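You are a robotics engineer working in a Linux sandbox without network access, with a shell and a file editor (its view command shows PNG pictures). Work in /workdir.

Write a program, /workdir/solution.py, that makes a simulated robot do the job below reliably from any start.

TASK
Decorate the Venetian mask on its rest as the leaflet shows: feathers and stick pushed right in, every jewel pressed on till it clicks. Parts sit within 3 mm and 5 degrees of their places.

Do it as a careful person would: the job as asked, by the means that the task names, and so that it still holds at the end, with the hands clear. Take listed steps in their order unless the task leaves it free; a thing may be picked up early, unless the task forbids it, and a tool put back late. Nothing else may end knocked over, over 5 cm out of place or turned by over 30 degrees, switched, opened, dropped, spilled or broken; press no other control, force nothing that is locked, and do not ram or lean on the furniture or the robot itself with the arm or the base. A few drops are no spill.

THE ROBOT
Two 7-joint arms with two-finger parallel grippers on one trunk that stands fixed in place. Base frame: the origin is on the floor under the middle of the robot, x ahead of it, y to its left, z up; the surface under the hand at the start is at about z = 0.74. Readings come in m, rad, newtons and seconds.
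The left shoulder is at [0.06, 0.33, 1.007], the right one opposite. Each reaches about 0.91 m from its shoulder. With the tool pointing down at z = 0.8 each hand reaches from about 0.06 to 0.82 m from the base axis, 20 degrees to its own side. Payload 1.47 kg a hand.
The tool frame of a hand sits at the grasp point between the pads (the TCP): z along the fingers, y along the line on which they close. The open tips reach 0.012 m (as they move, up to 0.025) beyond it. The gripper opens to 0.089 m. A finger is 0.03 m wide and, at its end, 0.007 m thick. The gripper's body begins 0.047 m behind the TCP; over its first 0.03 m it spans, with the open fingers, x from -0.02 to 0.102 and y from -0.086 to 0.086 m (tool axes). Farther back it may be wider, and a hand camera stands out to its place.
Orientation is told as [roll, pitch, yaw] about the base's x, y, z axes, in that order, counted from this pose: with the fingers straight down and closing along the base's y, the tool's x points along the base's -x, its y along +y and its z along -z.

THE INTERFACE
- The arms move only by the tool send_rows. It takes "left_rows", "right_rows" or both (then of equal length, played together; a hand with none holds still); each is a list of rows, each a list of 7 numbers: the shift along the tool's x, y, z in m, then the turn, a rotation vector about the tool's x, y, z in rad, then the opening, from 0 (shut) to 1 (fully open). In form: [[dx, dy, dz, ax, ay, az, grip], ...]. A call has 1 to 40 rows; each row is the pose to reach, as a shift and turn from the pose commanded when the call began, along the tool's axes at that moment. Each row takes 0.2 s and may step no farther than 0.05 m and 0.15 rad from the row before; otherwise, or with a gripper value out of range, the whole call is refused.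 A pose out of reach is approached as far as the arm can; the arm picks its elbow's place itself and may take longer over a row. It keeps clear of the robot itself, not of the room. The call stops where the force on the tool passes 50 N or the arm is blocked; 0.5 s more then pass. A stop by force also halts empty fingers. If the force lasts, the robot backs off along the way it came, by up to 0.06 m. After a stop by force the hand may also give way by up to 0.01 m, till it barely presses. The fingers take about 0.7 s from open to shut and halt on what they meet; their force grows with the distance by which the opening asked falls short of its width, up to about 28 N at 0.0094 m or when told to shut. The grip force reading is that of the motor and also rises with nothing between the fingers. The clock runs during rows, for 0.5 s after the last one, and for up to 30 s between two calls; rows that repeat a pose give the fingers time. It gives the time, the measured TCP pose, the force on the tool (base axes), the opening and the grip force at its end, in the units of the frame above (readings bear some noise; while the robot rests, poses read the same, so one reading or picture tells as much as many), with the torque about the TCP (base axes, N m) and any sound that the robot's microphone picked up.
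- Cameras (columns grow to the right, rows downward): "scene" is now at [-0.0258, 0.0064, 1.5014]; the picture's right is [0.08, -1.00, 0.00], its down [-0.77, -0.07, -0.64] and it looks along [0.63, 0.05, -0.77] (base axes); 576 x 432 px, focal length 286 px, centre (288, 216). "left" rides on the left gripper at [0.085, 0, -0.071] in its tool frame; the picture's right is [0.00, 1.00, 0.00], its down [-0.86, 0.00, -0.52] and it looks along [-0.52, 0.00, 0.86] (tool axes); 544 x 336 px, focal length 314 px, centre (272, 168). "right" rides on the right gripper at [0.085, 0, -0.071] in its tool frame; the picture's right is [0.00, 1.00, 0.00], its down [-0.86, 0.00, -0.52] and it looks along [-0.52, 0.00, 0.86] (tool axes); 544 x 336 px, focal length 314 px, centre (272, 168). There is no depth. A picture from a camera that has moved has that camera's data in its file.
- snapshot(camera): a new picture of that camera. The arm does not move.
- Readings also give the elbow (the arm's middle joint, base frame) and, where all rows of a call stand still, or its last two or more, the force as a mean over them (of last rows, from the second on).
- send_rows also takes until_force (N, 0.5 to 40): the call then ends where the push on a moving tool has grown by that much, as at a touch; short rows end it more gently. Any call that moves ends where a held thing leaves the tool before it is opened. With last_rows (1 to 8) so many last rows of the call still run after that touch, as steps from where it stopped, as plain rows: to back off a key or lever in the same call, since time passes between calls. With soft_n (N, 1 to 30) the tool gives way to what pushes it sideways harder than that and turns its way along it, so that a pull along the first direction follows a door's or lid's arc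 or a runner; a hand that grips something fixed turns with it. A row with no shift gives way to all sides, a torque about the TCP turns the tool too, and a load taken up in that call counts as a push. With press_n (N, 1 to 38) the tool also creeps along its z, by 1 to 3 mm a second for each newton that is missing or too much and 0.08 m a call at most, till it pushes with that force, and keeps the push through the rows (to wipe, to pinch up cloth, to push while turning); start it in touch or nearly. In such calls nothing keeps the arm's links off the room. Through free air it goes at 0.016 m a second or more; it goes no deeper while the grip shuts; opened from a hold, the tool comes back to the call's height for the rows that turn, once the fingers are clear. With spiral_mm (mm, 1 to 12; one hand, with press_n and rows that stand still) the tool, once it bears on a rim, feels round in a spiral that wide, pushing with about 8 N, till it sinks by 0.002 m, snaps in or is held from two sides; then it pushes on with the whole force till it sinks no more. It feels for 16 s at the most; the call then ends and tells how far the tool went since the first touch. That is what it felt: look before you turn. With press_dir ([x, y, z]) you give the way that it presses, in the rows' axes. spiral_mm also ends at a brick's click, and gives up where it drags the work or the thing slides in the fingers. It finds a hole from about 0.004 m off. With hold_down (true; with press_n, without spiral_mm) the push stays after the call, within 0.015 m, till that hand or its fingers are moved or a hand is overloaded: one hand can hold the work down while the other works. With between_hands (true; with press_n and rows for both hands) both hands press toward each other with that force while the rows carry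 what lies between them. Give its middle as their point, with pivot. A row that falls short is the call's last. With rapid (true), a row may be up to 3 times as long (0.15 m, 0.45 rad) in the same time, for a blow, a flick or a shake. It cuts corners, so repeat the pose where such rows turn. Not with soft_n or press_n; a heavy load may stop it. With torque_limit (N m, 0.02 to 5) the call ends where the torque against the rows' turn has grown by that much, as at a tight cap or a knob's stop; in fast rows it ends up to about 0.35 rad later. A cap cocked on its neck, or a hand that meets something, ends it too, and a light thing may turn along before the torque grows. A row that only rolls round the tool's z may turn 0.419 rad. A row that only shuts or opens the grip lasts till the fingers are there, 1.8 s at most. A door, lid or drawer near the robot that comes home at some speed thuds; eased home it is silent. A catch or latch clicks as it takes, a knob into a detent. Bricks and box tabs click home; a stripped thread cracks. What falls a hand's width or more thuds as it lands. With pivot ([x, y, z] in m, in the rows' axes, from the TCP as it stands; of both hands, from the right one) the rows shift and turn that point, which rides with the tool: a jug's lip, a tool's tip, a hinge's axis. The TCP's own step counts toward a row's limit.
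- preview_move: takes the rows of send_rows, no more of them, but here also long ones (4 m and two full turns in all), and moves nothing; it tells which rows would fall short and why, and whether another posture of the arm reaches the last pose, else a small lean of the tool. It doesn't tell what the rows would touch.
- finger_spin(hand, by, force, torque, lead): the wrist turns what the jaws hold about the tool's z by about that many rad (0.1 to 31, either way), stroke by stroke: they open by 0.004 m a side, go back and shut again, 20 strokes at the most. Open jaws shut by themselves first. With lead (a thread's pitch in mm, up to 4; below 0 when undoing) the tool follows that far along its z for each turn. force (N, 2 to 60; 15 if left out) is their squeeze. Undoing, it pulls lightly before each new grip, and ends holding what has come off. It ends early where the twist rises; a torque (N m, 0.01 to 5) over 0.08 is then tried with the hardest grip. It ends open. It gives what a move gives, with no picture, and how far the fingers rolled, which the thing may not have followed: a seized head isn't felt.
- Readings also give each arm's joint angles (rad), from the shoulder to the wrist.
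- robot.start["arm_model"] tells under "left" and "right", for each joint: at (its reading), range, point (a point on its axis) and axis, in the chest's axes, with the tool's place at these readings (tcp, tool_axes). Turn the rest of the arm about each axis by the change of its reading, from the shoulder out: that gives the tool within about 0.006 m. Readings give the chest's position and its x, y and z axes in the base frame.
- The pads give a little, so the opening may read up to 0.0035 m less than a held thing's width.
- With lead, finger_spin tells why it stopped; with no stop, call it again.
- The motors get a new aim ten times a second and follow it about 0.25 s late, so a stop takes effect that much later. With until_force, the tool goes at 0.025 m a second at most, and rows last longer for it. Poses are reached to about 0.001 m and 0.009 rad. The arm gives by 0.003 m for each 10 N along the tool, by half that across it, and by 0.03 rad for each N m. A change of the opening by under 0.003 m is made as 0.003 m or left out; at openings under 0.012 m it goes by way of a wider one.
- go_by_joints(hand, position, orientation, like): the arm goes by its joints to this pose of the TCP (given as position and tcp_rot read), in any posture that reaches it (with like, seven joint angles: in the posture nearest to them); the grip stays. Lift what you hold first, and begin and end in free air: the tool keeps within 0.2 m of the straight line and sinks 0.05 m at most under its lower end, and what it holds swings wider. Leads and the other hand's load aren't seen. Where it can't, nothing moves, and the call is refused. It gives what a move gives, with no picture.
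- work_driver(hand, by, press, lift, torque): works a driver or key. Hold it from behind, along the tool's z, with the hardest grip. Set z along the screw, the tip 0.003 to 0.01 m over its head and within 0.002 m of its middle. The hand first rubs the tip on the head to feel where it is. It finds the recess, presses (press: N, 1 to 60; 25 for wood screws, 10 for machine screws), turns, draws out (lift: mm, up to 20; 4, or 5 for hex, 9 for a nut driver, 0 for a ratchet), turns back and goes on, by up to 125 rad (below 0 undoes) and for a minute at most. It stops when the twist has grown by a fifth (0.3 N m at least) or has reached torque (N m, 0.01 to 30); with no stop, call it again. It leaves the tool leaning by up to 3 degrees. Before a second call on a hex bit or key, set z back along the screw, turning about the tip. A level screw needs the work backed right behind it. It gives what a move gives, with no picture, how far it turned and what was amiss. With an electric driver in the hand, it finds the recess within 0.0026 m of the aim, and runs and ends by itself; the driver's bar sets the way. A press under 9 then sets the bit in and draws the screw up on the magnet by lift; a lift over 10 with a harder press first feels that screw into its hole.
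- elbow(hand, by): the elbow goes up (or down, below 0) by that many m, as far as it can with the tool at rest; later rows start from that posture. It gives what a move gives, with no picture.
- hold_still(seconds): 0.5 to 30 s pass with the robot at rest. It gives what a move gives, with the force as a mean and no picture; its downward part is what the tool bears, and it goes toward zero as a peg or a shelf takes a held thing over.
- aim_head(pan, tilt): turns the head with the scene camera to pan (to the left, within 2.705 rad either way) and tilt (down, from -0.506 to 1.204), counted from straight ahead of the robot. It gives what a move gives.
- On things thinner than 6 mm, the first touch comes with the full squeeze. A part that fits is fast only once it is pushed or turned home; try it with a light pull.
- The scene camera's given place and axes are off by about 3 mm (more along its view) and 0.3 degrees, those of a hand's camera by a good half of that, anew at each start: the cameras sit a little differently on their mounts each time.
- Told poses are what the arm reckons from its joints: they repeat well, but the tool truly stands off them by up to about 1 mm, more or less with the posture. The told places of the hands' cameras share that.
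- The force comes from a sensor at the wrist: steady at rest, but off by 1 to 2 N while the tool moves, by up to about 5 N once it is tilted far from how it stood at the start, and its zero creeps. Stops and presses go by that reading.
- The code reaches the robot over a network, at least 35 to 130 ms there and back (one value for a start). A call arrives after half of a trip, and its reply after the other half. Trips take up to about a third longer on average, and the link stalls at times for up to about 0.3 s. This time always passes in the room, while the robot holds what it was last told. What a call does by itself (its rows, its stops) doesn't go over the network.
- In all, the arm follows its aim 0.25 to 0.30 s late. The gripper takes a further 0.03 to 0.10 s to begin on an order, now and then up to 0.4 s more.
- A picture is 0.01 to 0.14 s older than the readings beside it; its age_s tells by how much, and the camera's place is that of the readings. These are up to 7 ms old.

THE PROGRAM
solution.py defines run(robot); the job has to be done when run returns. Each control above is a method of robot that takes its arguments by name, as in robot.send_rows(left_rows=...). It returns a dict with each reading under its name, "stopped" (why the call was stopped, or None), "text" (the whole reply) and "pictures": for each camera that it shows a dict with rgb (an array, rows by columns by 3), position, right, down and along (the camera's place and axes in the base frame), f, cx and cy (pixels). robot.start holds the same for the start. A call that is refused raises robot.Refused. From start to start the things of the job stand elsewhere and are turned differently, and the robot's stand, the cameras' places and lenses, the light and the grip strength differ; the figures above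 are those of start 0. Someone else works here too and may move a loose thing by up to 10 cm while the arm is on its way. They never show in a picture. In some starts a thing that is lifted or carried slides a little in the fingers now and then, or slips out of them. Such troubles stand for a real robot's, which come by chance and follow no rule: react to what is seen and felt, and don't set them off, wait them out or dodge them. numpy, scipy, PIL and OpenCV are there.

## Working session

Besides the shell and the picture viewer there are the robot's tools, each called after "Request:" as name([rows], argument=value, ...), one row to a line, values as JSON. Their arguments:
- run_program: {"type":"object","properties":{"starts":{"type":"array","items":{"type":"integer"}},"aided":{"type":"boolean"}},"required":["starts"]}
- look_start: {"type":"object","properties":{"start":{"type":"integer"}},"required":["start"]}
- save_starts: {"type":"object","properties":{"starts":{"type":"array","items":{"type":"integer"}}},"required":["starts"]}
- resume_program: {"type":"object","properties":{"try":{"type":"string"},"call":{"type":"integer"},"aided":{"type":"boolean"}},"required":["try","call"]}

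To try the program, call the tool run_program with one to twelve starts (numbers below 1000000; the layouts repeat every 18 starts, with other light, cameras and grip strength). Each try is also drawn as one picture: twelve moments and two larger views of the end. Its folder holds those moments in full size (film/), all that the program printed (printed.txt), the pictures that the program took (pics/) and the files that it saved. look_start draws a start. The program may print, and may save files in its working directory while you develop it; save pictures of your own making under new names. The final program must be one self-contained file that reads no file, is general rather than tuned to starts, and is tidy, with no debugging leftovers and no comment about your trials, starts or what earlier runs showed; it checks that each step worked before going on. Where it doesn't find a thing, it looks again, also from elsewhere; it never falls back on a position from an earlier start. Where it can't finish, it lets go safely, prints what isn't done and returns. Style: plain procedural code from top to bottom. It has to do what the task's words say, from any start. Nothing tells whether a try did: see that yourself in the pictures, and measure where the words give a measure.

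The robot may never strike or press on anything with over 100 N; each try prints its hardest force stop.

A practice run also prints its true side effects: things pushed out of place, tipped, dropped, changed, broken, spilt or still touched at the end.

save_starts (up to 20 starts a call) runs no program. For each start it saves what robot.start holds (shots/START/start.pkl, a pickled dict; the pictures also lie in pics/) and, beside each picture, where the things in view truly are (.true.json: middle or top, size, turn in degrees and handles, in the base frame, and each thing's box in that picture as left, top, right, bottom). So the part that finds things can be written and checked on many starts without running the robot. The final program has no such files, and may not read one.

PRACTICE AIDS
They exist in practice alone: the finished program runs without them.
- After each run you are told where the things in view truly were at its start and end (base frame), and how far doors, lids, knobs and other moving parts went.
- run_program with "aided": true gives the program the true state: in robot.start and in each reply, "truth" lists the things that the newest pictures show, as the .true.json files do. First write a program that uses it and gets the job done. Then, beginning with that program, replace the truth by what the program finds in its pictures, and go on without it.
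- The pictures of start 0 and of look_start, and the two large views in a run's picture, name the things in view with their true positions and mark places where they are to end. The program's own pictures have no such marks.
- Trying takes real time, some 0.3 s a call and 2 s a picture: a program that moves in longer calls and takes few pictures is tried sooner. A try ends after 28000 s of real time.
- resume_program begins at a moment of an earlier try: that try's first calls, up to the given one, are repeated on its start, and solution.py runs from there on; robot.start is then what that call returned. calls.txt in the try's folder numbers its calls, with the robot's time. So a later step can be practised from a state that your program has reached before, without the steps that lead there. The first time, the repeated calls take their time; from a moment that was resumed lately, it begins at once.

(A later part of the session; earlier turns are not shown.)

View /workdir/pics/m0.png

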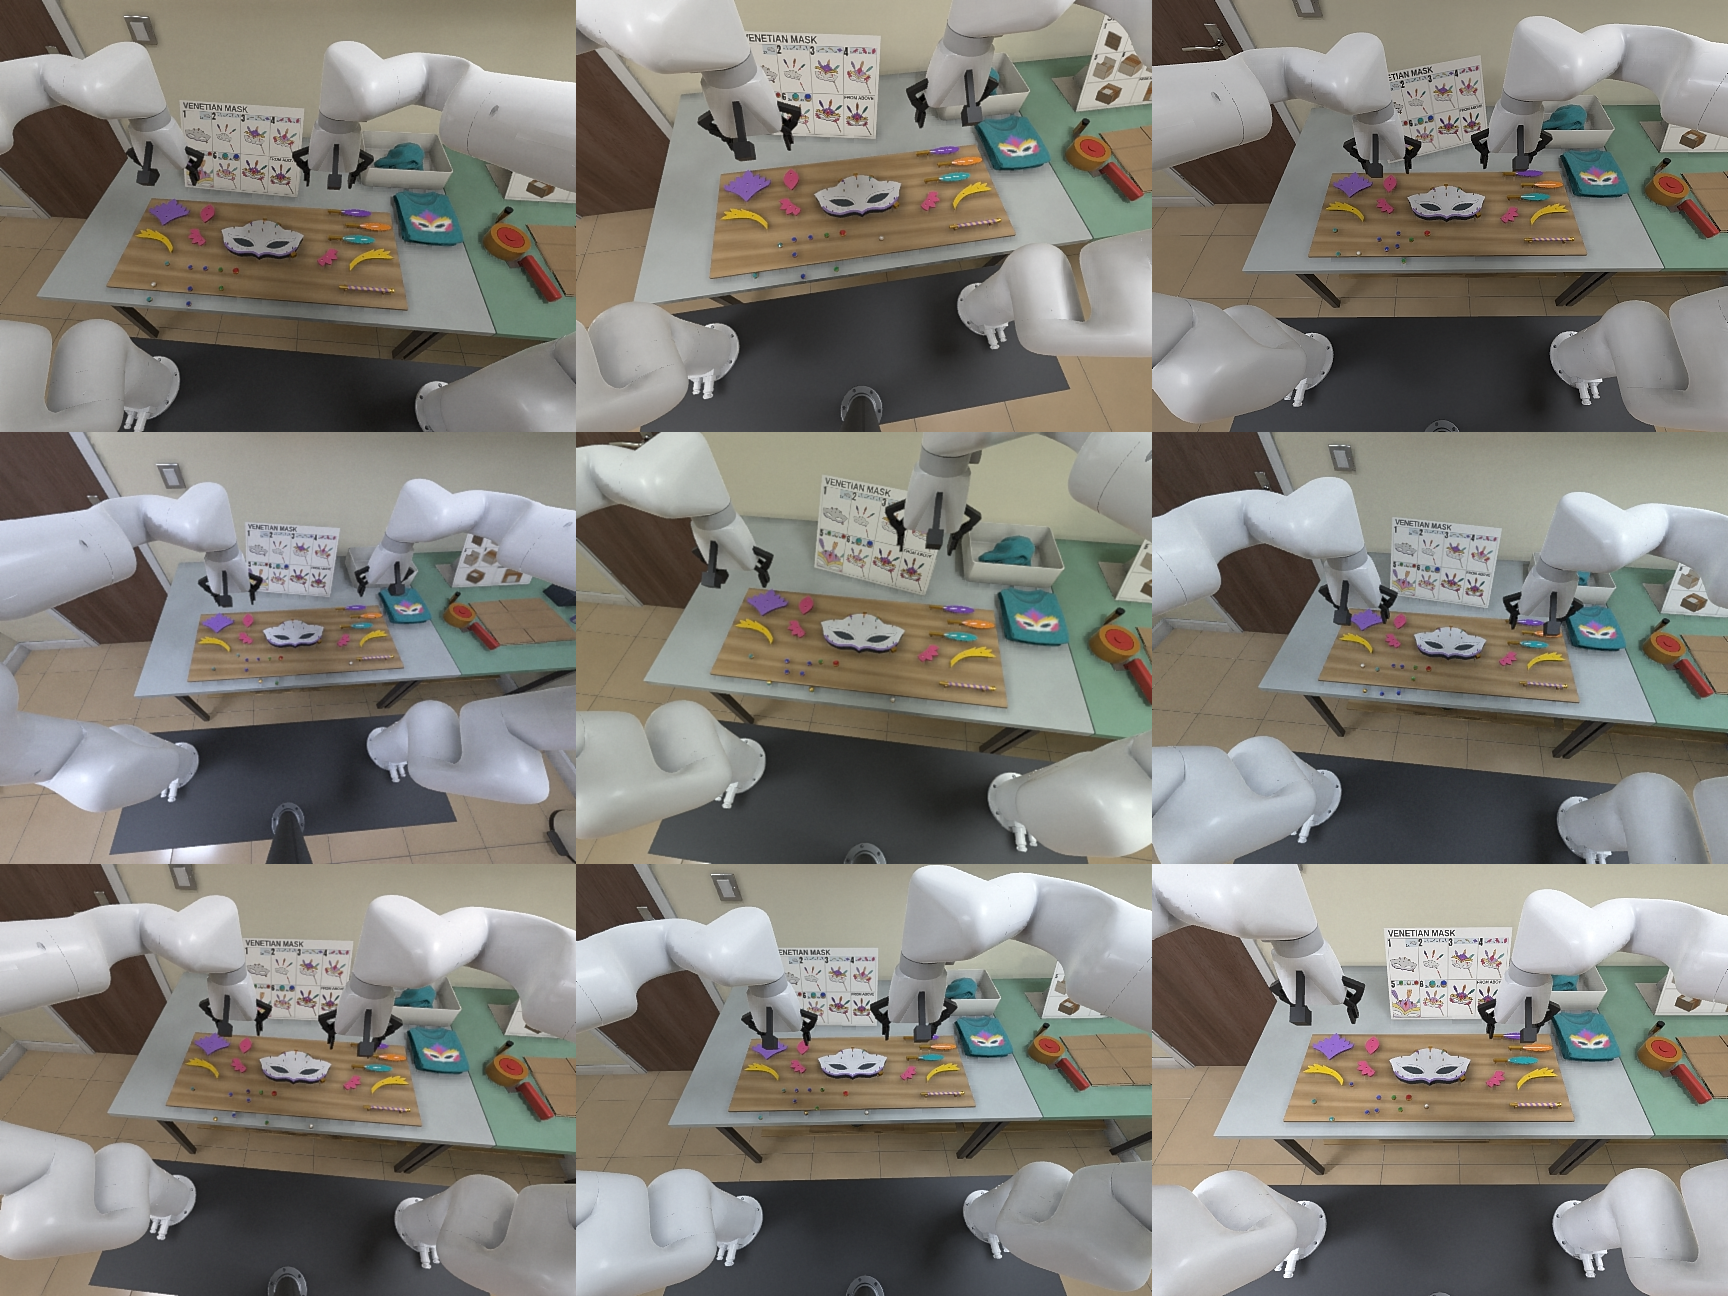

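View /workdir/pics/m1.png

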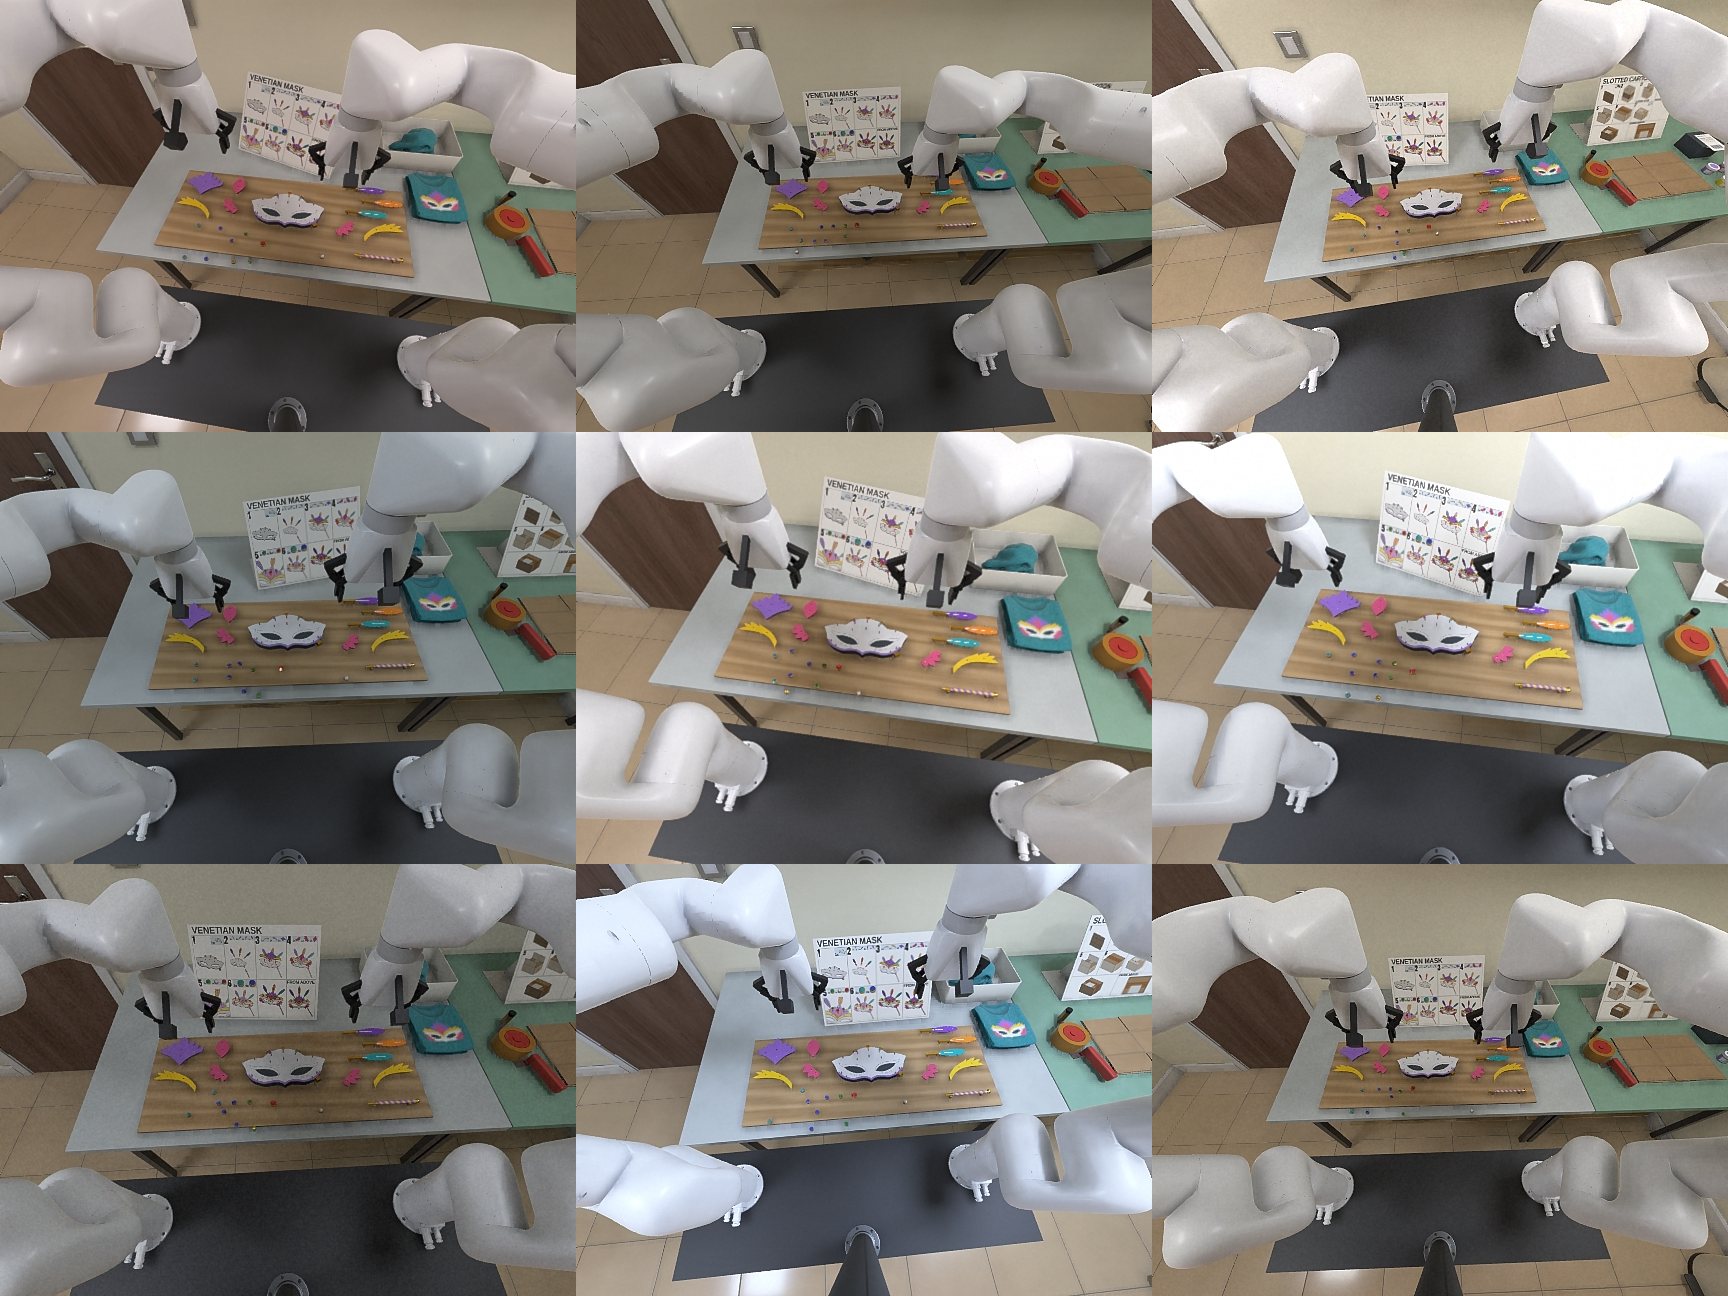

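```bash
cd /workdir; python3 -c "
import json,pickle,numpy as np
for s in range(18):
    T={}
    for c in ['scene','left','right']:
        for t in json.load(open(f'shots/{s}/pics/000_{c}.true.json'))['things']: T[(t['name'],tuple(t['centre']))]=t
    cr=[t for t in T.values() if t['name']=='lilac crown'][0]['centre']
    print(s,'mask',np.round(np.array(cr[:2])-[.086,.33],3), '; '.join(f\"{t['name'][:6]} {t['centre']} {t['tilt']}\" for t in T.values() if 'jewel' in t['name'] or 'stud' in t['name'] or 'leaf' in t['name']))
"
```

```text
0 mask [0.477 0.13 ] red je [0.363, 0.192, 0.758] 0; mask l [0.784, 0.237, 0.873] 0
1 mask [ 0.427 -0.07 ] red je [0.313, -0.008, 0.758] 0; green  [0.313, 0.037, 0.757] 0; blue j [0.313, 0.082, 0.757] 0; blue j [0.313, 0.127, 0.757] 0
2 mask [ 0.527 -0.02 ] red je [0.413, 0.042, 0.758] 0; green  [0.39, 0.091, 0.757] 0; blue j [0.413, 0.132, 0.757] 0; blue j [0.392, 0.19, 0.757] 0; teal j [0.426, 0.334, 0.757] 0
3 mask [ 0.527 -0.07 ] red je [0.413, -0.008, 0.758] 0; green  [0.413, 0.037, 0.757] 0; blue j [0.413, 0.082, 0.757] 0; blue j [0.413, 0.127, 0.757] 0; teal j [0.437, 0.163, 0.757] 0; teal j [0.381, 0.254, 0.757] 0
4 mask [0.477 0.08 ] red je [0.363, 0.142, 0.758] 0; green  [0.363, 0.187, 0.757] 0; blue j [0.353, 0.219, 0.757] 0; blue j [0.353, 0.286, 0.757] 0; teal j [0.355, 0.396, 0.757] 0
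5 mask [0.577 0.03 ] red je [0.463, 0.092, 0.758] 0; white  [0.452, 0.315, 0.758] 0; green  [0.463, 0.137, 0.757] 0; green  [0.418, 0.137, 0.757] 0; blue j [0.463, 0.182, 0.757] 0; blue j [0.369, 0.177, 0.746] 0
6 mask [0.527 0.03 ] red je [0.413, 0.092, 0.758] 0; white  [0.307, -0.039, 0.747] 0; green  [0.413, 0.137, 0.757] 0; green  [0.307, 0.104, 0.746] 0; blue j [0.413, 0.182, 0.757] 0; blue j [0.378, 0.174, 0.757] 0
7 mask [0.577 0.03 ] red je [0.446, 0.054, 0.758] 0; white  [0.375, -0.017, 0.747] 0; green  [0.463, 0.137, 0.757] 0; green  [0.39, 0.149, 0.757] 0; blue j [0.463, 0.182, 0.757] 0; blue j [0.375, 0.186, 0.746] 128
8 mask [0.527 0.03 ] red je [0.413, 0.092, 0.758] 0; white  [0.382, 0.038, 0.758] 0; green  [0.413, 0.137, 0.757] 0; green  [0.372, 0.114, 0.757] 0; blue j [0.413, 0.182, 0.757] 0; blue j [0.368, 0.182, 0.757] 0
9 mask [0.477 0.08 ] red je [0.336, 0.141, 0.758] 0; white  [0.316, -0.054, 0.758] 0; green  [0.365, 0.205, 0.757] 0; blue j [0.333, 0.246, 0.757] 0; blue j [0.375, 0.297, 0.757] 0; teal j [0.376, 0.374, 0.757] 0
10 mask [ 0.577 -0.07 ] red je [0.463, -0.008, 0.758] 0; white  [0.368, 0.211, 0.747] 0; green  [0.463, 0.037, 0.757] 0; green  [0.418, 0.037, 0.757] 0; blue j [0.463, 0.082, 0.757] 0; blue j [0.402, 0.109, 0.757] 0
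11 mask [ 0.527 -0.07 ] red je [0.418, -0.042, 0.758] 0; white  [0.383, -0.069, 0.758] 0; green  [0.413, 0.037, 0.757] 0; green  [0.325, 0.061, 0.746] 0; blue j [0.413, 0.082, 0.757] 0; blue j [0.368, 0.082, 0.757] 0
12 mask [ 0.527 -0.02 ] red je [0.391, 0.003, 0.758] 0; white  [0.35, -0.191, 0.758] 0; green  [0.391, 0.09, 0.757] 0; green  [0.31, 0.071, 0.746] 0; blue j [0.413, 0.132, 0.757] 0; blue j [0.323, 0.116, 0.746] 0
13 mask [0.477 0.08 ] red je [0.363, 0.142, 0.758] 0; green  [0.363, 0.187, 0.757] 0; blue j [0.363, 0.232, 0.757] 0; blue j [0.399, 0.295, 0.757] 0; blue j [0.318, 0.277, 0.757] 0; teal j [0.375, 0.341, 0.757] 0
14 mask [0.477 0.08 ] red je [0.343, 0.13, 0.758] 0; green  [0.363, 0.187, 0.757] 0; green  [0.318, 0.187, 0.757] 0; blue j [0.363, 0.232, 0.757] 0; blue j [0.377, 0.311, 0.757] 0; teal j [0.367, 0.384, 0.757] 0
15 mask [ 0.477 -0.02 ] red je [0.354, 0.018, 0.758] 0; green  [0.363, 0.087, 0.757] 0; blue j [0.363, 0.132, 0.757] 0; blue j [0.363, 0.177, 0.757] 0; teal j [0.401, 0.194, 0.757] 0
16 mask [ 0.427 -0.07 ] mask l [0.73, -0.121, 0.873] 0
17 mask [0.527 0.03 ] red je [0.413, 0.092, 0.758] 0; white  [0.314, -0.135, 0.747] 0; green  [0.4, 0.143, 0.757] 0; green  [0.308, 0.126, 0.746] 0; blue j [0.413, 0.182, 0.757] 0; blue j [0.379, 0.175, 0.757] 0
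```

```bash
mkdir -p /workdir/dev; cd /workdir/dev; cat > lib0.py <<'EOF'
import numpy as np, cv2, pickle, time
from scipy.spatial.transform import Rotation as Rot
R0 = np.diag([-1.0, 1.0, -1.0])
S = {}
def rpy(r=0, p=0, y=0):
    return Rot.from_euler('xyz', [r, p, y]).as_matrix() @ R0
def init(robot):
    S['robot'] = robot; S['last'] = robot.start; S['n'] = 0
    for h in ('left', 'right'):
        S[h] = [np.array(robot.start[h + '_position']), rpy(*robot.start[h + '_tcp_rot']), min(1, robot.start[h+'_opening']/0.0888)]
def meas(h):
    return np.array(S['last'][h + '_position']), rpy(*S['last'][h + '_tcp_rot'])
def move(h, p=None, R=None, g=None, step=0.04, astep=0.13, hold=0, **kw):
    p0, Ra, g0 = S[h]
    p = p0 if p is None else np.array(p, float); R = Ra if R is None else R; g = g0 if g is None else g
    rv = Rot.from_matrix(Ra.T @ R).as_rotvec()
    n = max(1, int(np.ceil(max(np.linalg.norm(p - p0) / step, np.linalg.norm(rv) / astep))))
    poses = [(p0 + (p - p0) * k / n, Ra @ Rot.from_rotvec(rv * k / n).as_matrix()) for k in range(1, n + 1)]
    poses += [poses[-1]] * hold
    while poses:
        ch, poses = poses[:40], poses[40:]
        pa, Rb, _ = S[h]
        rows = [[*map(float, Rb.T @ (q - pa)), *map(float, Rot.from_matrix(Rb.T @ Q).as_rotvec()), float(g)] for q, Q in ch]
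        r = S['robot'].send_rows(**{h + '_rows': rows}, **kw); S['last'] = r
        S[h] = [ch[-1][0], ch[-1][1], g]
        if r['stopped'] or 'press_n' in kw:
            S[h] = [*meas(h), g]
            if r['stopped']: print('stopped', r['stopped'])
            break
    return r
def snap(cam, tag=''):
    r = S['robot'].snapshot(camera=cam)
    d = {k: v for k, v in r.items() if k != 'pictures'}
    d['pic'] = r['pictures'][cam]; d['cam'] = cam
    pickle.dump(d, open(f"s{S['n']:03d}_{cam}_{tag}.pkl", 'wb')); S['n'] += 1
    return r['pictures'][cam]
CAM = np.array([0.085, 0, -0.071])
def cam_to(h, c, R, **kw):
    return move(h, np.array(c) - R @ CAM, R, **kw)
EOF
cat > t1.py <<'EOF'
def run(robot):
    init(robot)
    print(robot.start['truth'])
    r = move('right', [0.40, -0.25, 1.0])
    print(r.keys(), r['text'], list(r['pictures']))
    n = np.array([-0.82, 0.04, 0.57]); up = np.array([0.57, 0, 0.82]); c = np.array([0.784, 0.237, 0.873])
    for v in (0.09, -0.04):
        for u in (0.15, 0.05, -0.05, -0.15):
            cam_to('left', c + n * 0.17 + up * v + [0.05*u, u, 0], rpy(0, -0.42, 0), hold=1)
            snap('left', 'leaf')
    move('left', [0.45, 0.2, 1.0], rpy())
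    for (x, y) in [(0.477, 0.13), (0.477, 0.19),(0.477, 0.07), (0.56, 0.42), (0.45, 0.42), (0.33, 0.36), (0.33, 0.2)]:
        cam_to('left', [x+0.02, y, 0.98], rpy(0, 0.543, 0), hold=1)
        snap('left', 'top')
    print(robot.snapshot(camera='left')['text'])
    move('left', [0.4, 0.5, 1.0], rpy())
    for (x, y) in [(0.55, -0.17), (0.43, -0.16), (0.35, -0.17)]:
        cam_to('right', [x+0.02, y, 0.98], rpy(0, 0.543, 0), hold=1)
        snap('right', 'top')
    snap('scene')
EOF
cat lib0.py t1.py > ../solution.py
```

```text
(no output)
```

Request:
run_program(starts=[0], aided=true)

```text
start 0: the program ran to its end; ended at 44 s after 41 calls; force stops 0; side effects: none; picture: runs/003_start0/film.png
truly, at the start (base frame, m): lilac crown middle [0.563, 0.46, 0.761], turned -90.0 degrees; pink petal middle [0.566, 0.328, 0.761], turned -90.0 degrees; left yellow brow middle [0.444, 0.465, 0.761], turned -90.0 degrees; left pink frill middle [0.466, 0.335, 0.761], turned -90.0 degrees; right yellow brow middle [0.428, -0.205, 0.761], turned -90.0 degrees; right pink frill middle [0.426, -0.075, 0.761], turned -90.0 degrees; purple feather middle [0.606, -0.148, 0.765], turned -180.0 degrees; orange feather middle [0.552, -0.205, 0.765], turned -180.0 degrees; teal feather middle [0.498, -0.148, 0.765], turned -180.0 degrees; gold stick middle [0.333, -0.181, 0.765], turned -180.0 degrees; red jewel middle [0.363, 0.192, 0.758], turned -90.0 degrees; card mask middle [0.477, 0.13, 0.774], turned -90.0 degrees; mask work board middle [0.458, 0.13, 0.758], turned -90.0 degrees; mask leaflet middle [0.784, 0.237, 0.873], turned -93.0 degrees
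truly, at the end (base frame, m): lilac crown middle [0.563, 0.46, 0.761], turned -90.0 degrees; pink petal middle [0.566, 0.328, 0.761], turned -90.0 degrees; left yellow brow middle [0.444, 0.465, 0.761], turned -90.0 degrees; left pink frill middle [0.466, 0.335, 0.761], turned -90.0 degrees; right yellow brow middle [0.428, -0.205, 0.761], turned -90.0 degrees; right pink frill middle [0.426, -0.075, 0.761], turned -90.0 degrees; purple feather middle [0.606, -0.148, 0.765], turned -180.0 degrees; teal feather middle [0.498, -0.148, 0.765], turned -180.0 degrees; gold stick middle [0.333, -0.181, 0.765], turned -180.0 degrees; red jewel middle [0.363, 0.192, 0.758], turned -90.0 degrees; white pearl stud middle [0.301, 0.413, 0.758], turned 91.0 degrees; green jewel middle [0.363, 0.237, 0.757], turned -90.0 degrees; green jewel middle [0.306, 0.222, 0.757], turned -80.0 degrees; blue jewel middle [0.363, 0.282, 0.757], turned -90.0 degrees; blue jewel middle [0.297, 0.308, 0.757], turned -141.0 degrees; blue jewel middle [0.363, 0.327, 0.757], turned -90.0 degrees
truly, parts that move: light switch rocker turns from -7 (shut) to 7 (open) degrees: 7 at the start, 7 to 7 on the way, 7 at the end
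 0.061, 0.004], 'yaw': -90.0, 'tilt': 0, 'foot_top_z': [0.759, 0.763]}, {'name': 'purple feather', 'centre': [0.606, -0.148, 0.765], 'size': [0.029, 0.146, 0.008], 'yaw': -180.0, 'tilt': 0, 'foot_top_z': [0.761, 0.769]}, {'name': 'orange feather', 'centre': [0.552, -0.205, 0.765], 'size': [0.029, 0.146, 0.008], 'yaw': -180.0, 'tilt': 0, 'foot_top_z': [0.761, 0.769]}, {'name': 'teal feather', 'centre': [0.498, -0.148, 0.765], 'size': [0.029, 0.146, 0.008], 'yaw': -180.0, 'tilt': 0, 'foot_top_z': [0.761, 0.769]}, {'name': 'gold stick', 'centre': [0.333, -0.181, 0.765], 'size': [0.014, 0.152, 0.014], 'yaw': -180.0, 'tilt': 0, 'foot_top_z': [0.758, 0.772]}, {'name': 'red jewel', 'centre': [0.363, 0.192, 0.758], 'size': [0.019, 0.019, 0.014], 'yaw': -90.0, 'tilt': 0, 'foot_top_z': [0.751, 0.765]}, {'name': 'card mask', 'centre': [0.477, 0.13, 0.774], 'size': [0.26, 0.147, 0.033], 'yaw': -90.0, 'tilt': 0, 'foot_top_z': [0.758, 0.791]}, {'name': 'mask work board', 'centre': [0.458, 0.13, 0.758], 'size': [0.84, 0.34, 0.037], 'yaw': -90.0, 'tilt': 0, 'foot_top_z': [0.74, 0.777]}, {'name': 'mask leaflet', 'centre': [0.784, 0.237, 0.873], 'size': [0.42, 0.193, 0.265], 'yaw': -93.0, 'tilt': 0, 'foot_top_z': [0.74, 1.005]}]
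dict_keys(['stopped', 'text', 't', 'left_position', 'left_tcp_rot', 'left_contact_force', 'left_moment', 'left_opening', 'left_grasp_force', 'left_joint angles', 'left_elbow', 'right_position', 'right_tcp_rot', 'right_contact_force', 'right_moment', 'right_opening', 'right_grasp_force', 'right_joint angles', 'right_elbow', "right joints allow a turn about the tool's z of", 'chest position', 'chest axes', 'head pan, tilt', 'truth', 'pictures']) t: 2.0
left_position: [0.4489, 0.315, 1.0369]
left_tcp_rot: [-0.002, 0.0, 0.0]
left_contact_force: [-0.2, -0.1, 0.2]
left_moment: [0.02, -0.03, 0.0]
left_opening: 0.0888
left_grasp_force: 0.1
left_joint angles: [1.164, -0.553, -0.897, 2.129, -0.428, 1.396, -2.716]
left_elbow: [0.048, 0.462, 1.2738]
right_position: [0.3997, -0.2507, 1.0001]
right_tcp_rot: [0.002, 0.0, -0.002]
right_contact_force: [0.1, 0.0, 0.0]
right_moment: [0.0, 0.02, 0.0]
right_opening: 0.0888
right_grasp_force: 0.0
right_joint angles: [0.265, -0.433, -0.031, 2.363, -0.012, 1.21, -2.901]
right_elbow: [-0.0121, -0.3511, 1.295]
right joints allow a turn about the tool's z of: [6.283, -0.175]
chest position: [-0.0001, 0.0002, 1.0071]
chest axes: [[1.0, -0.0001, 0.0], [0.0001, 1.0, 0.0], [0.0, 0.0, 1.0]]
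head pan, tilt: [0.084, 0.881] []
taken
```

```bash
cd /workdir; ls -R runs/003_start0 | head -70; cat runs/003_start0/calls.txt | head -8; cat > dev/mont.py <<'EOF'
import sys,glob,pickle,numpy as np,cv2
from PIL import Image
def load(f):
    return pickle.load(open(f,'rb'))['pic']['rgb'] if f.endswith('pkl') else np.array(Image.open(f).convert('RGB'))
out,cols,sc=sys.argv[1],int(sys.argv[2]),float(sys.argv[3])
ims=[]
for f in sys.argv[4:]:
    im=cv2.resize(load(f),None,fx=sc,fy=sc,interpolation=cv2.INTER_CUBIC if sc>=1 else cv2.INTER_AREA)
    cv2.putText(im,f.split('/')[-1][:-4],(3,12),0,0.4,(255,255,0),1); ims.append(im)
H=max(i.shape[0] for i in ims);W=max(i.shape[1] for i in ims)
ims=[np.pad(i,((0,H-i.shape[0]),(0,W-i.shape[1]),(0,0))) for i in ims]
while len(ims)%cols: ims.append(ims[0]*0)
Image.fromarray(np.vstack([np.hstack(ims[i:i+cols]) for i in range(0,len(ims),cols)])).save(out)
EOF
python3 dev/mont.py pics/a.png 4 1 $(find runs/003_start0 -name '*leaf.pkl'|sort); python3 -c "
from PIL import Image
Image.open('/workdir/pics/a.png').rotate(180).save('/workdir/pics/a.png')"
```

```text
runs/003_start0:
calls.txt
film
film.png
pics
printed.txt
s000_left_leaf.pkl
s001_left_leaf.pkl
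s002_left_leaf.pkl
s003_left_leaf.pkl
s004_left_leaf.pkl
s005_left_leaf.pkl
s006_left_leaf.pkl
s007_left_leaf.pkl
s008_left_top.pkl
s009_left_top.pkl
s010_left_top.pkl
s011_left_top.pkl
s012_left_top.pkl
s013_left_top.pkl
s014_left_top.pkl
s015_right_top.pkl
s016_right_top.pkl
s017_right_top.pkl
s018_scene_.pkl
solution.py

runs/003_start0/film:
00_0s.png
01_5s.png
02_10s.png
03_10s.png
04_17s.png
05_23s.png
06_29s.png
07_34s.png
08_40s.png
09_40s.png
10_44s.png
11_44s.png

runs/003_start0/pics:
000_left.json
000_left.png
000_right.json
000_right.png
000_scene.json
000_scene.png
003_left.json
003_left.png
006_left.json
006_left.png
008_left.json
008_left.png
011_left.json
011_left.png
013_left.json
013_left.png
015_left.json
015_left.png
018_left.json
018_left.png
020_left.json
020_left.png
024_left.json
024_left.png
026_left.json
026_left.png
028_left.json
028_left.png
1 2.0 s send_rows
2 4.9 s send_rows
3 5.0 s snapshot
4 6.7 s send_rows
5 6.9 s snapshot
6 8.5 s send_rows
7 8.7 s snapshot
8 10.2 s send_rows
```

View /workdir/pics/a.png

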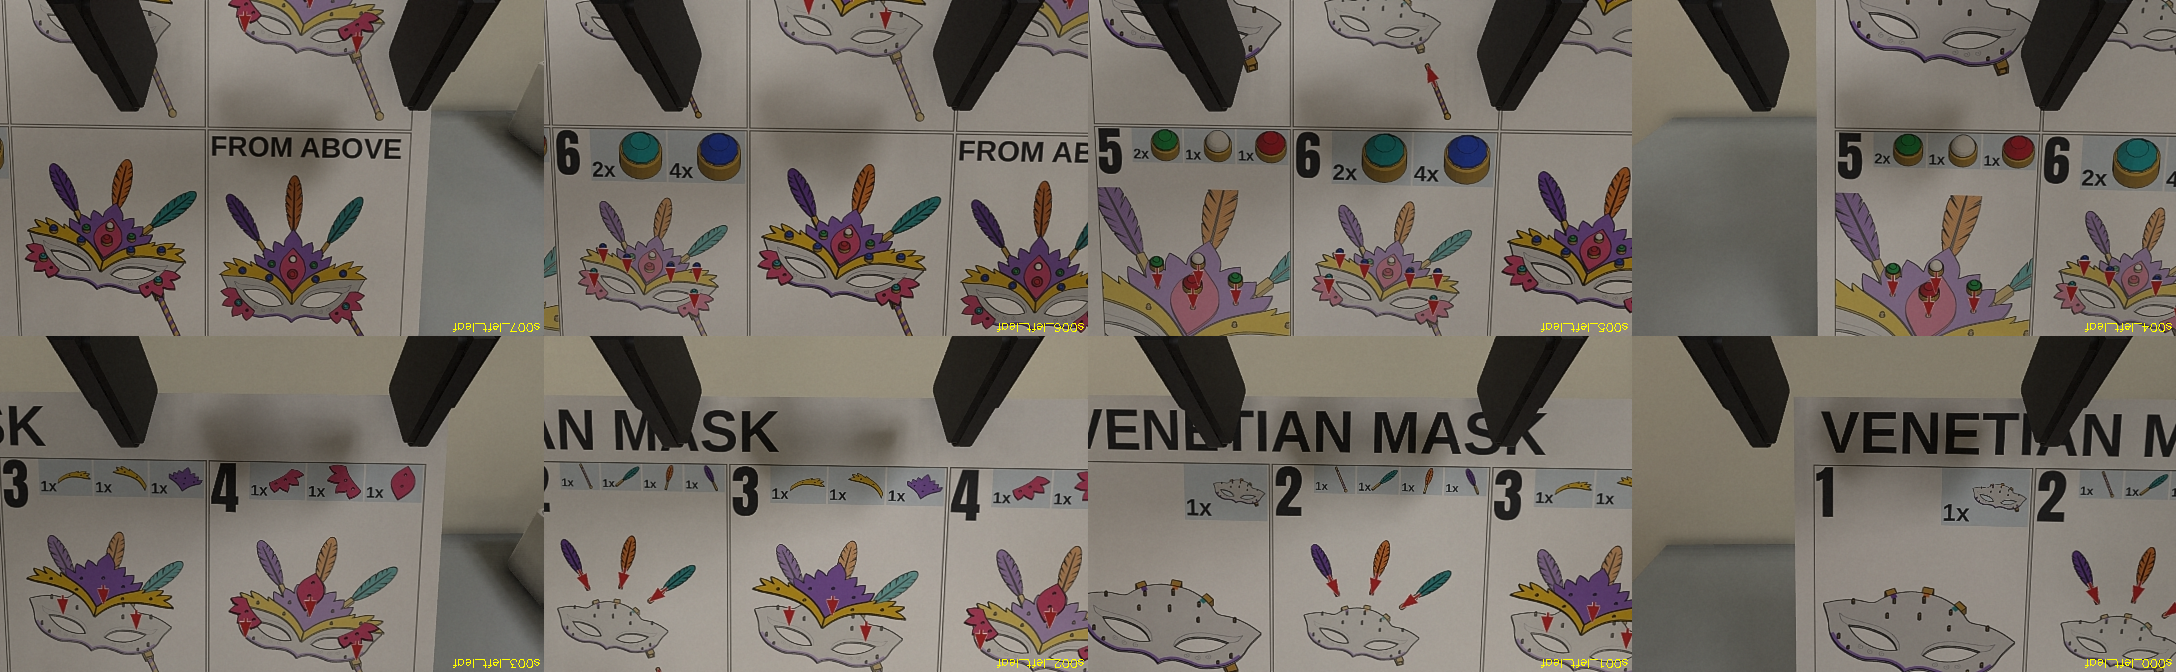

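View /workdir/runs/003_start0/film.png

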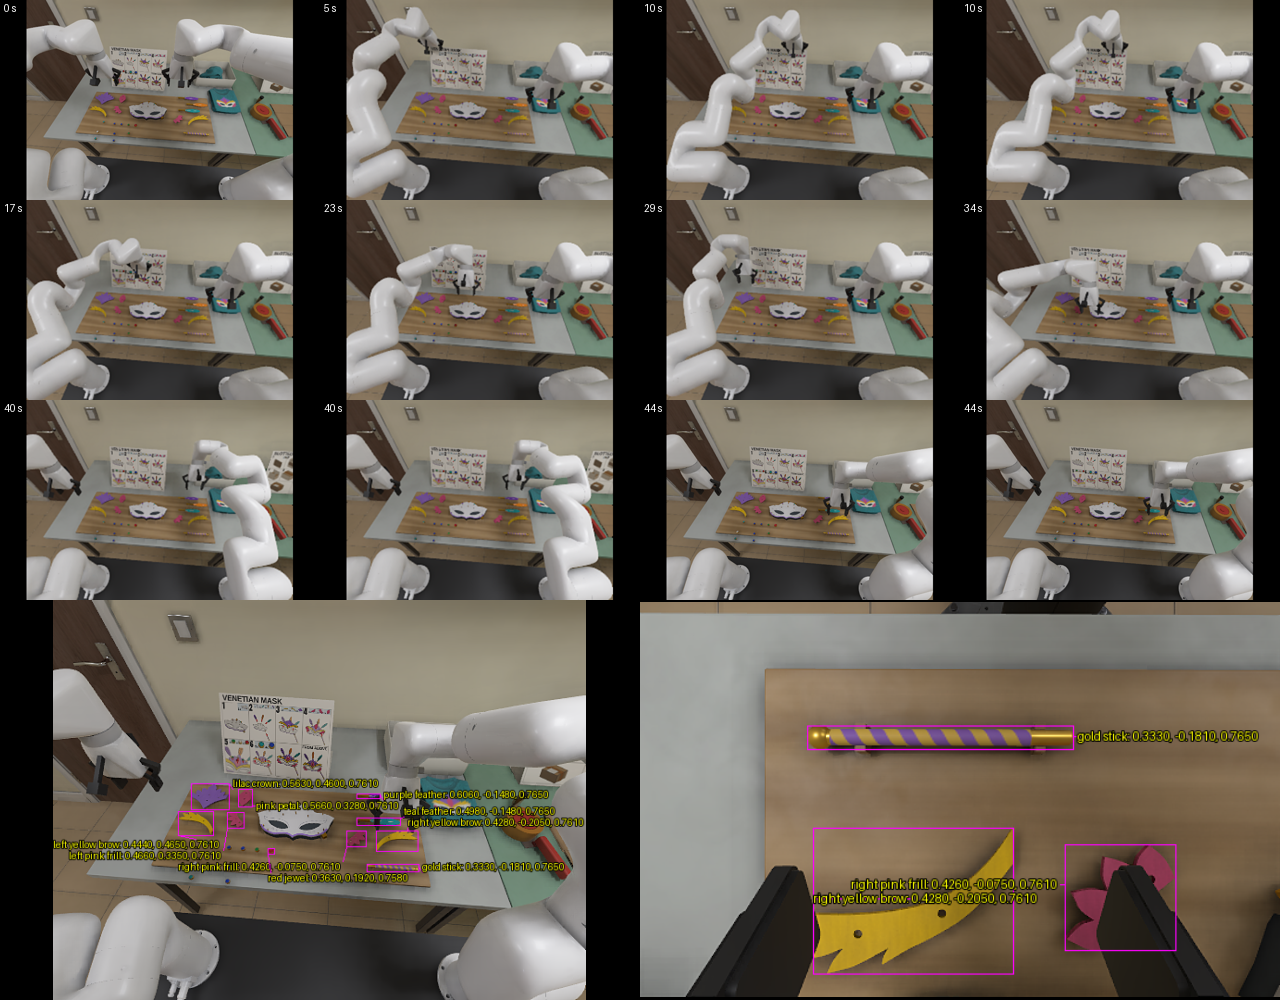

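```bash
cd /workdir; python3 dev/mont.py pics/a.png 2 1.8 runs/003_start0/s00[89]*.pkl runs/003_start0/s01[1-6]*.pkl; python3 -c "
from PIL import Image
import pickle
a=pickle.load(open('runs/003_start0/s007_left_leaf.pkl','rb'))['pic']['rgb']
Image.fromarray(a).rotate(180).crop((10,130,420,336)).resize((1640,824),Image.BICUBIC).save('/workdir/pics/b.png')"
```

```text
(no output)
```

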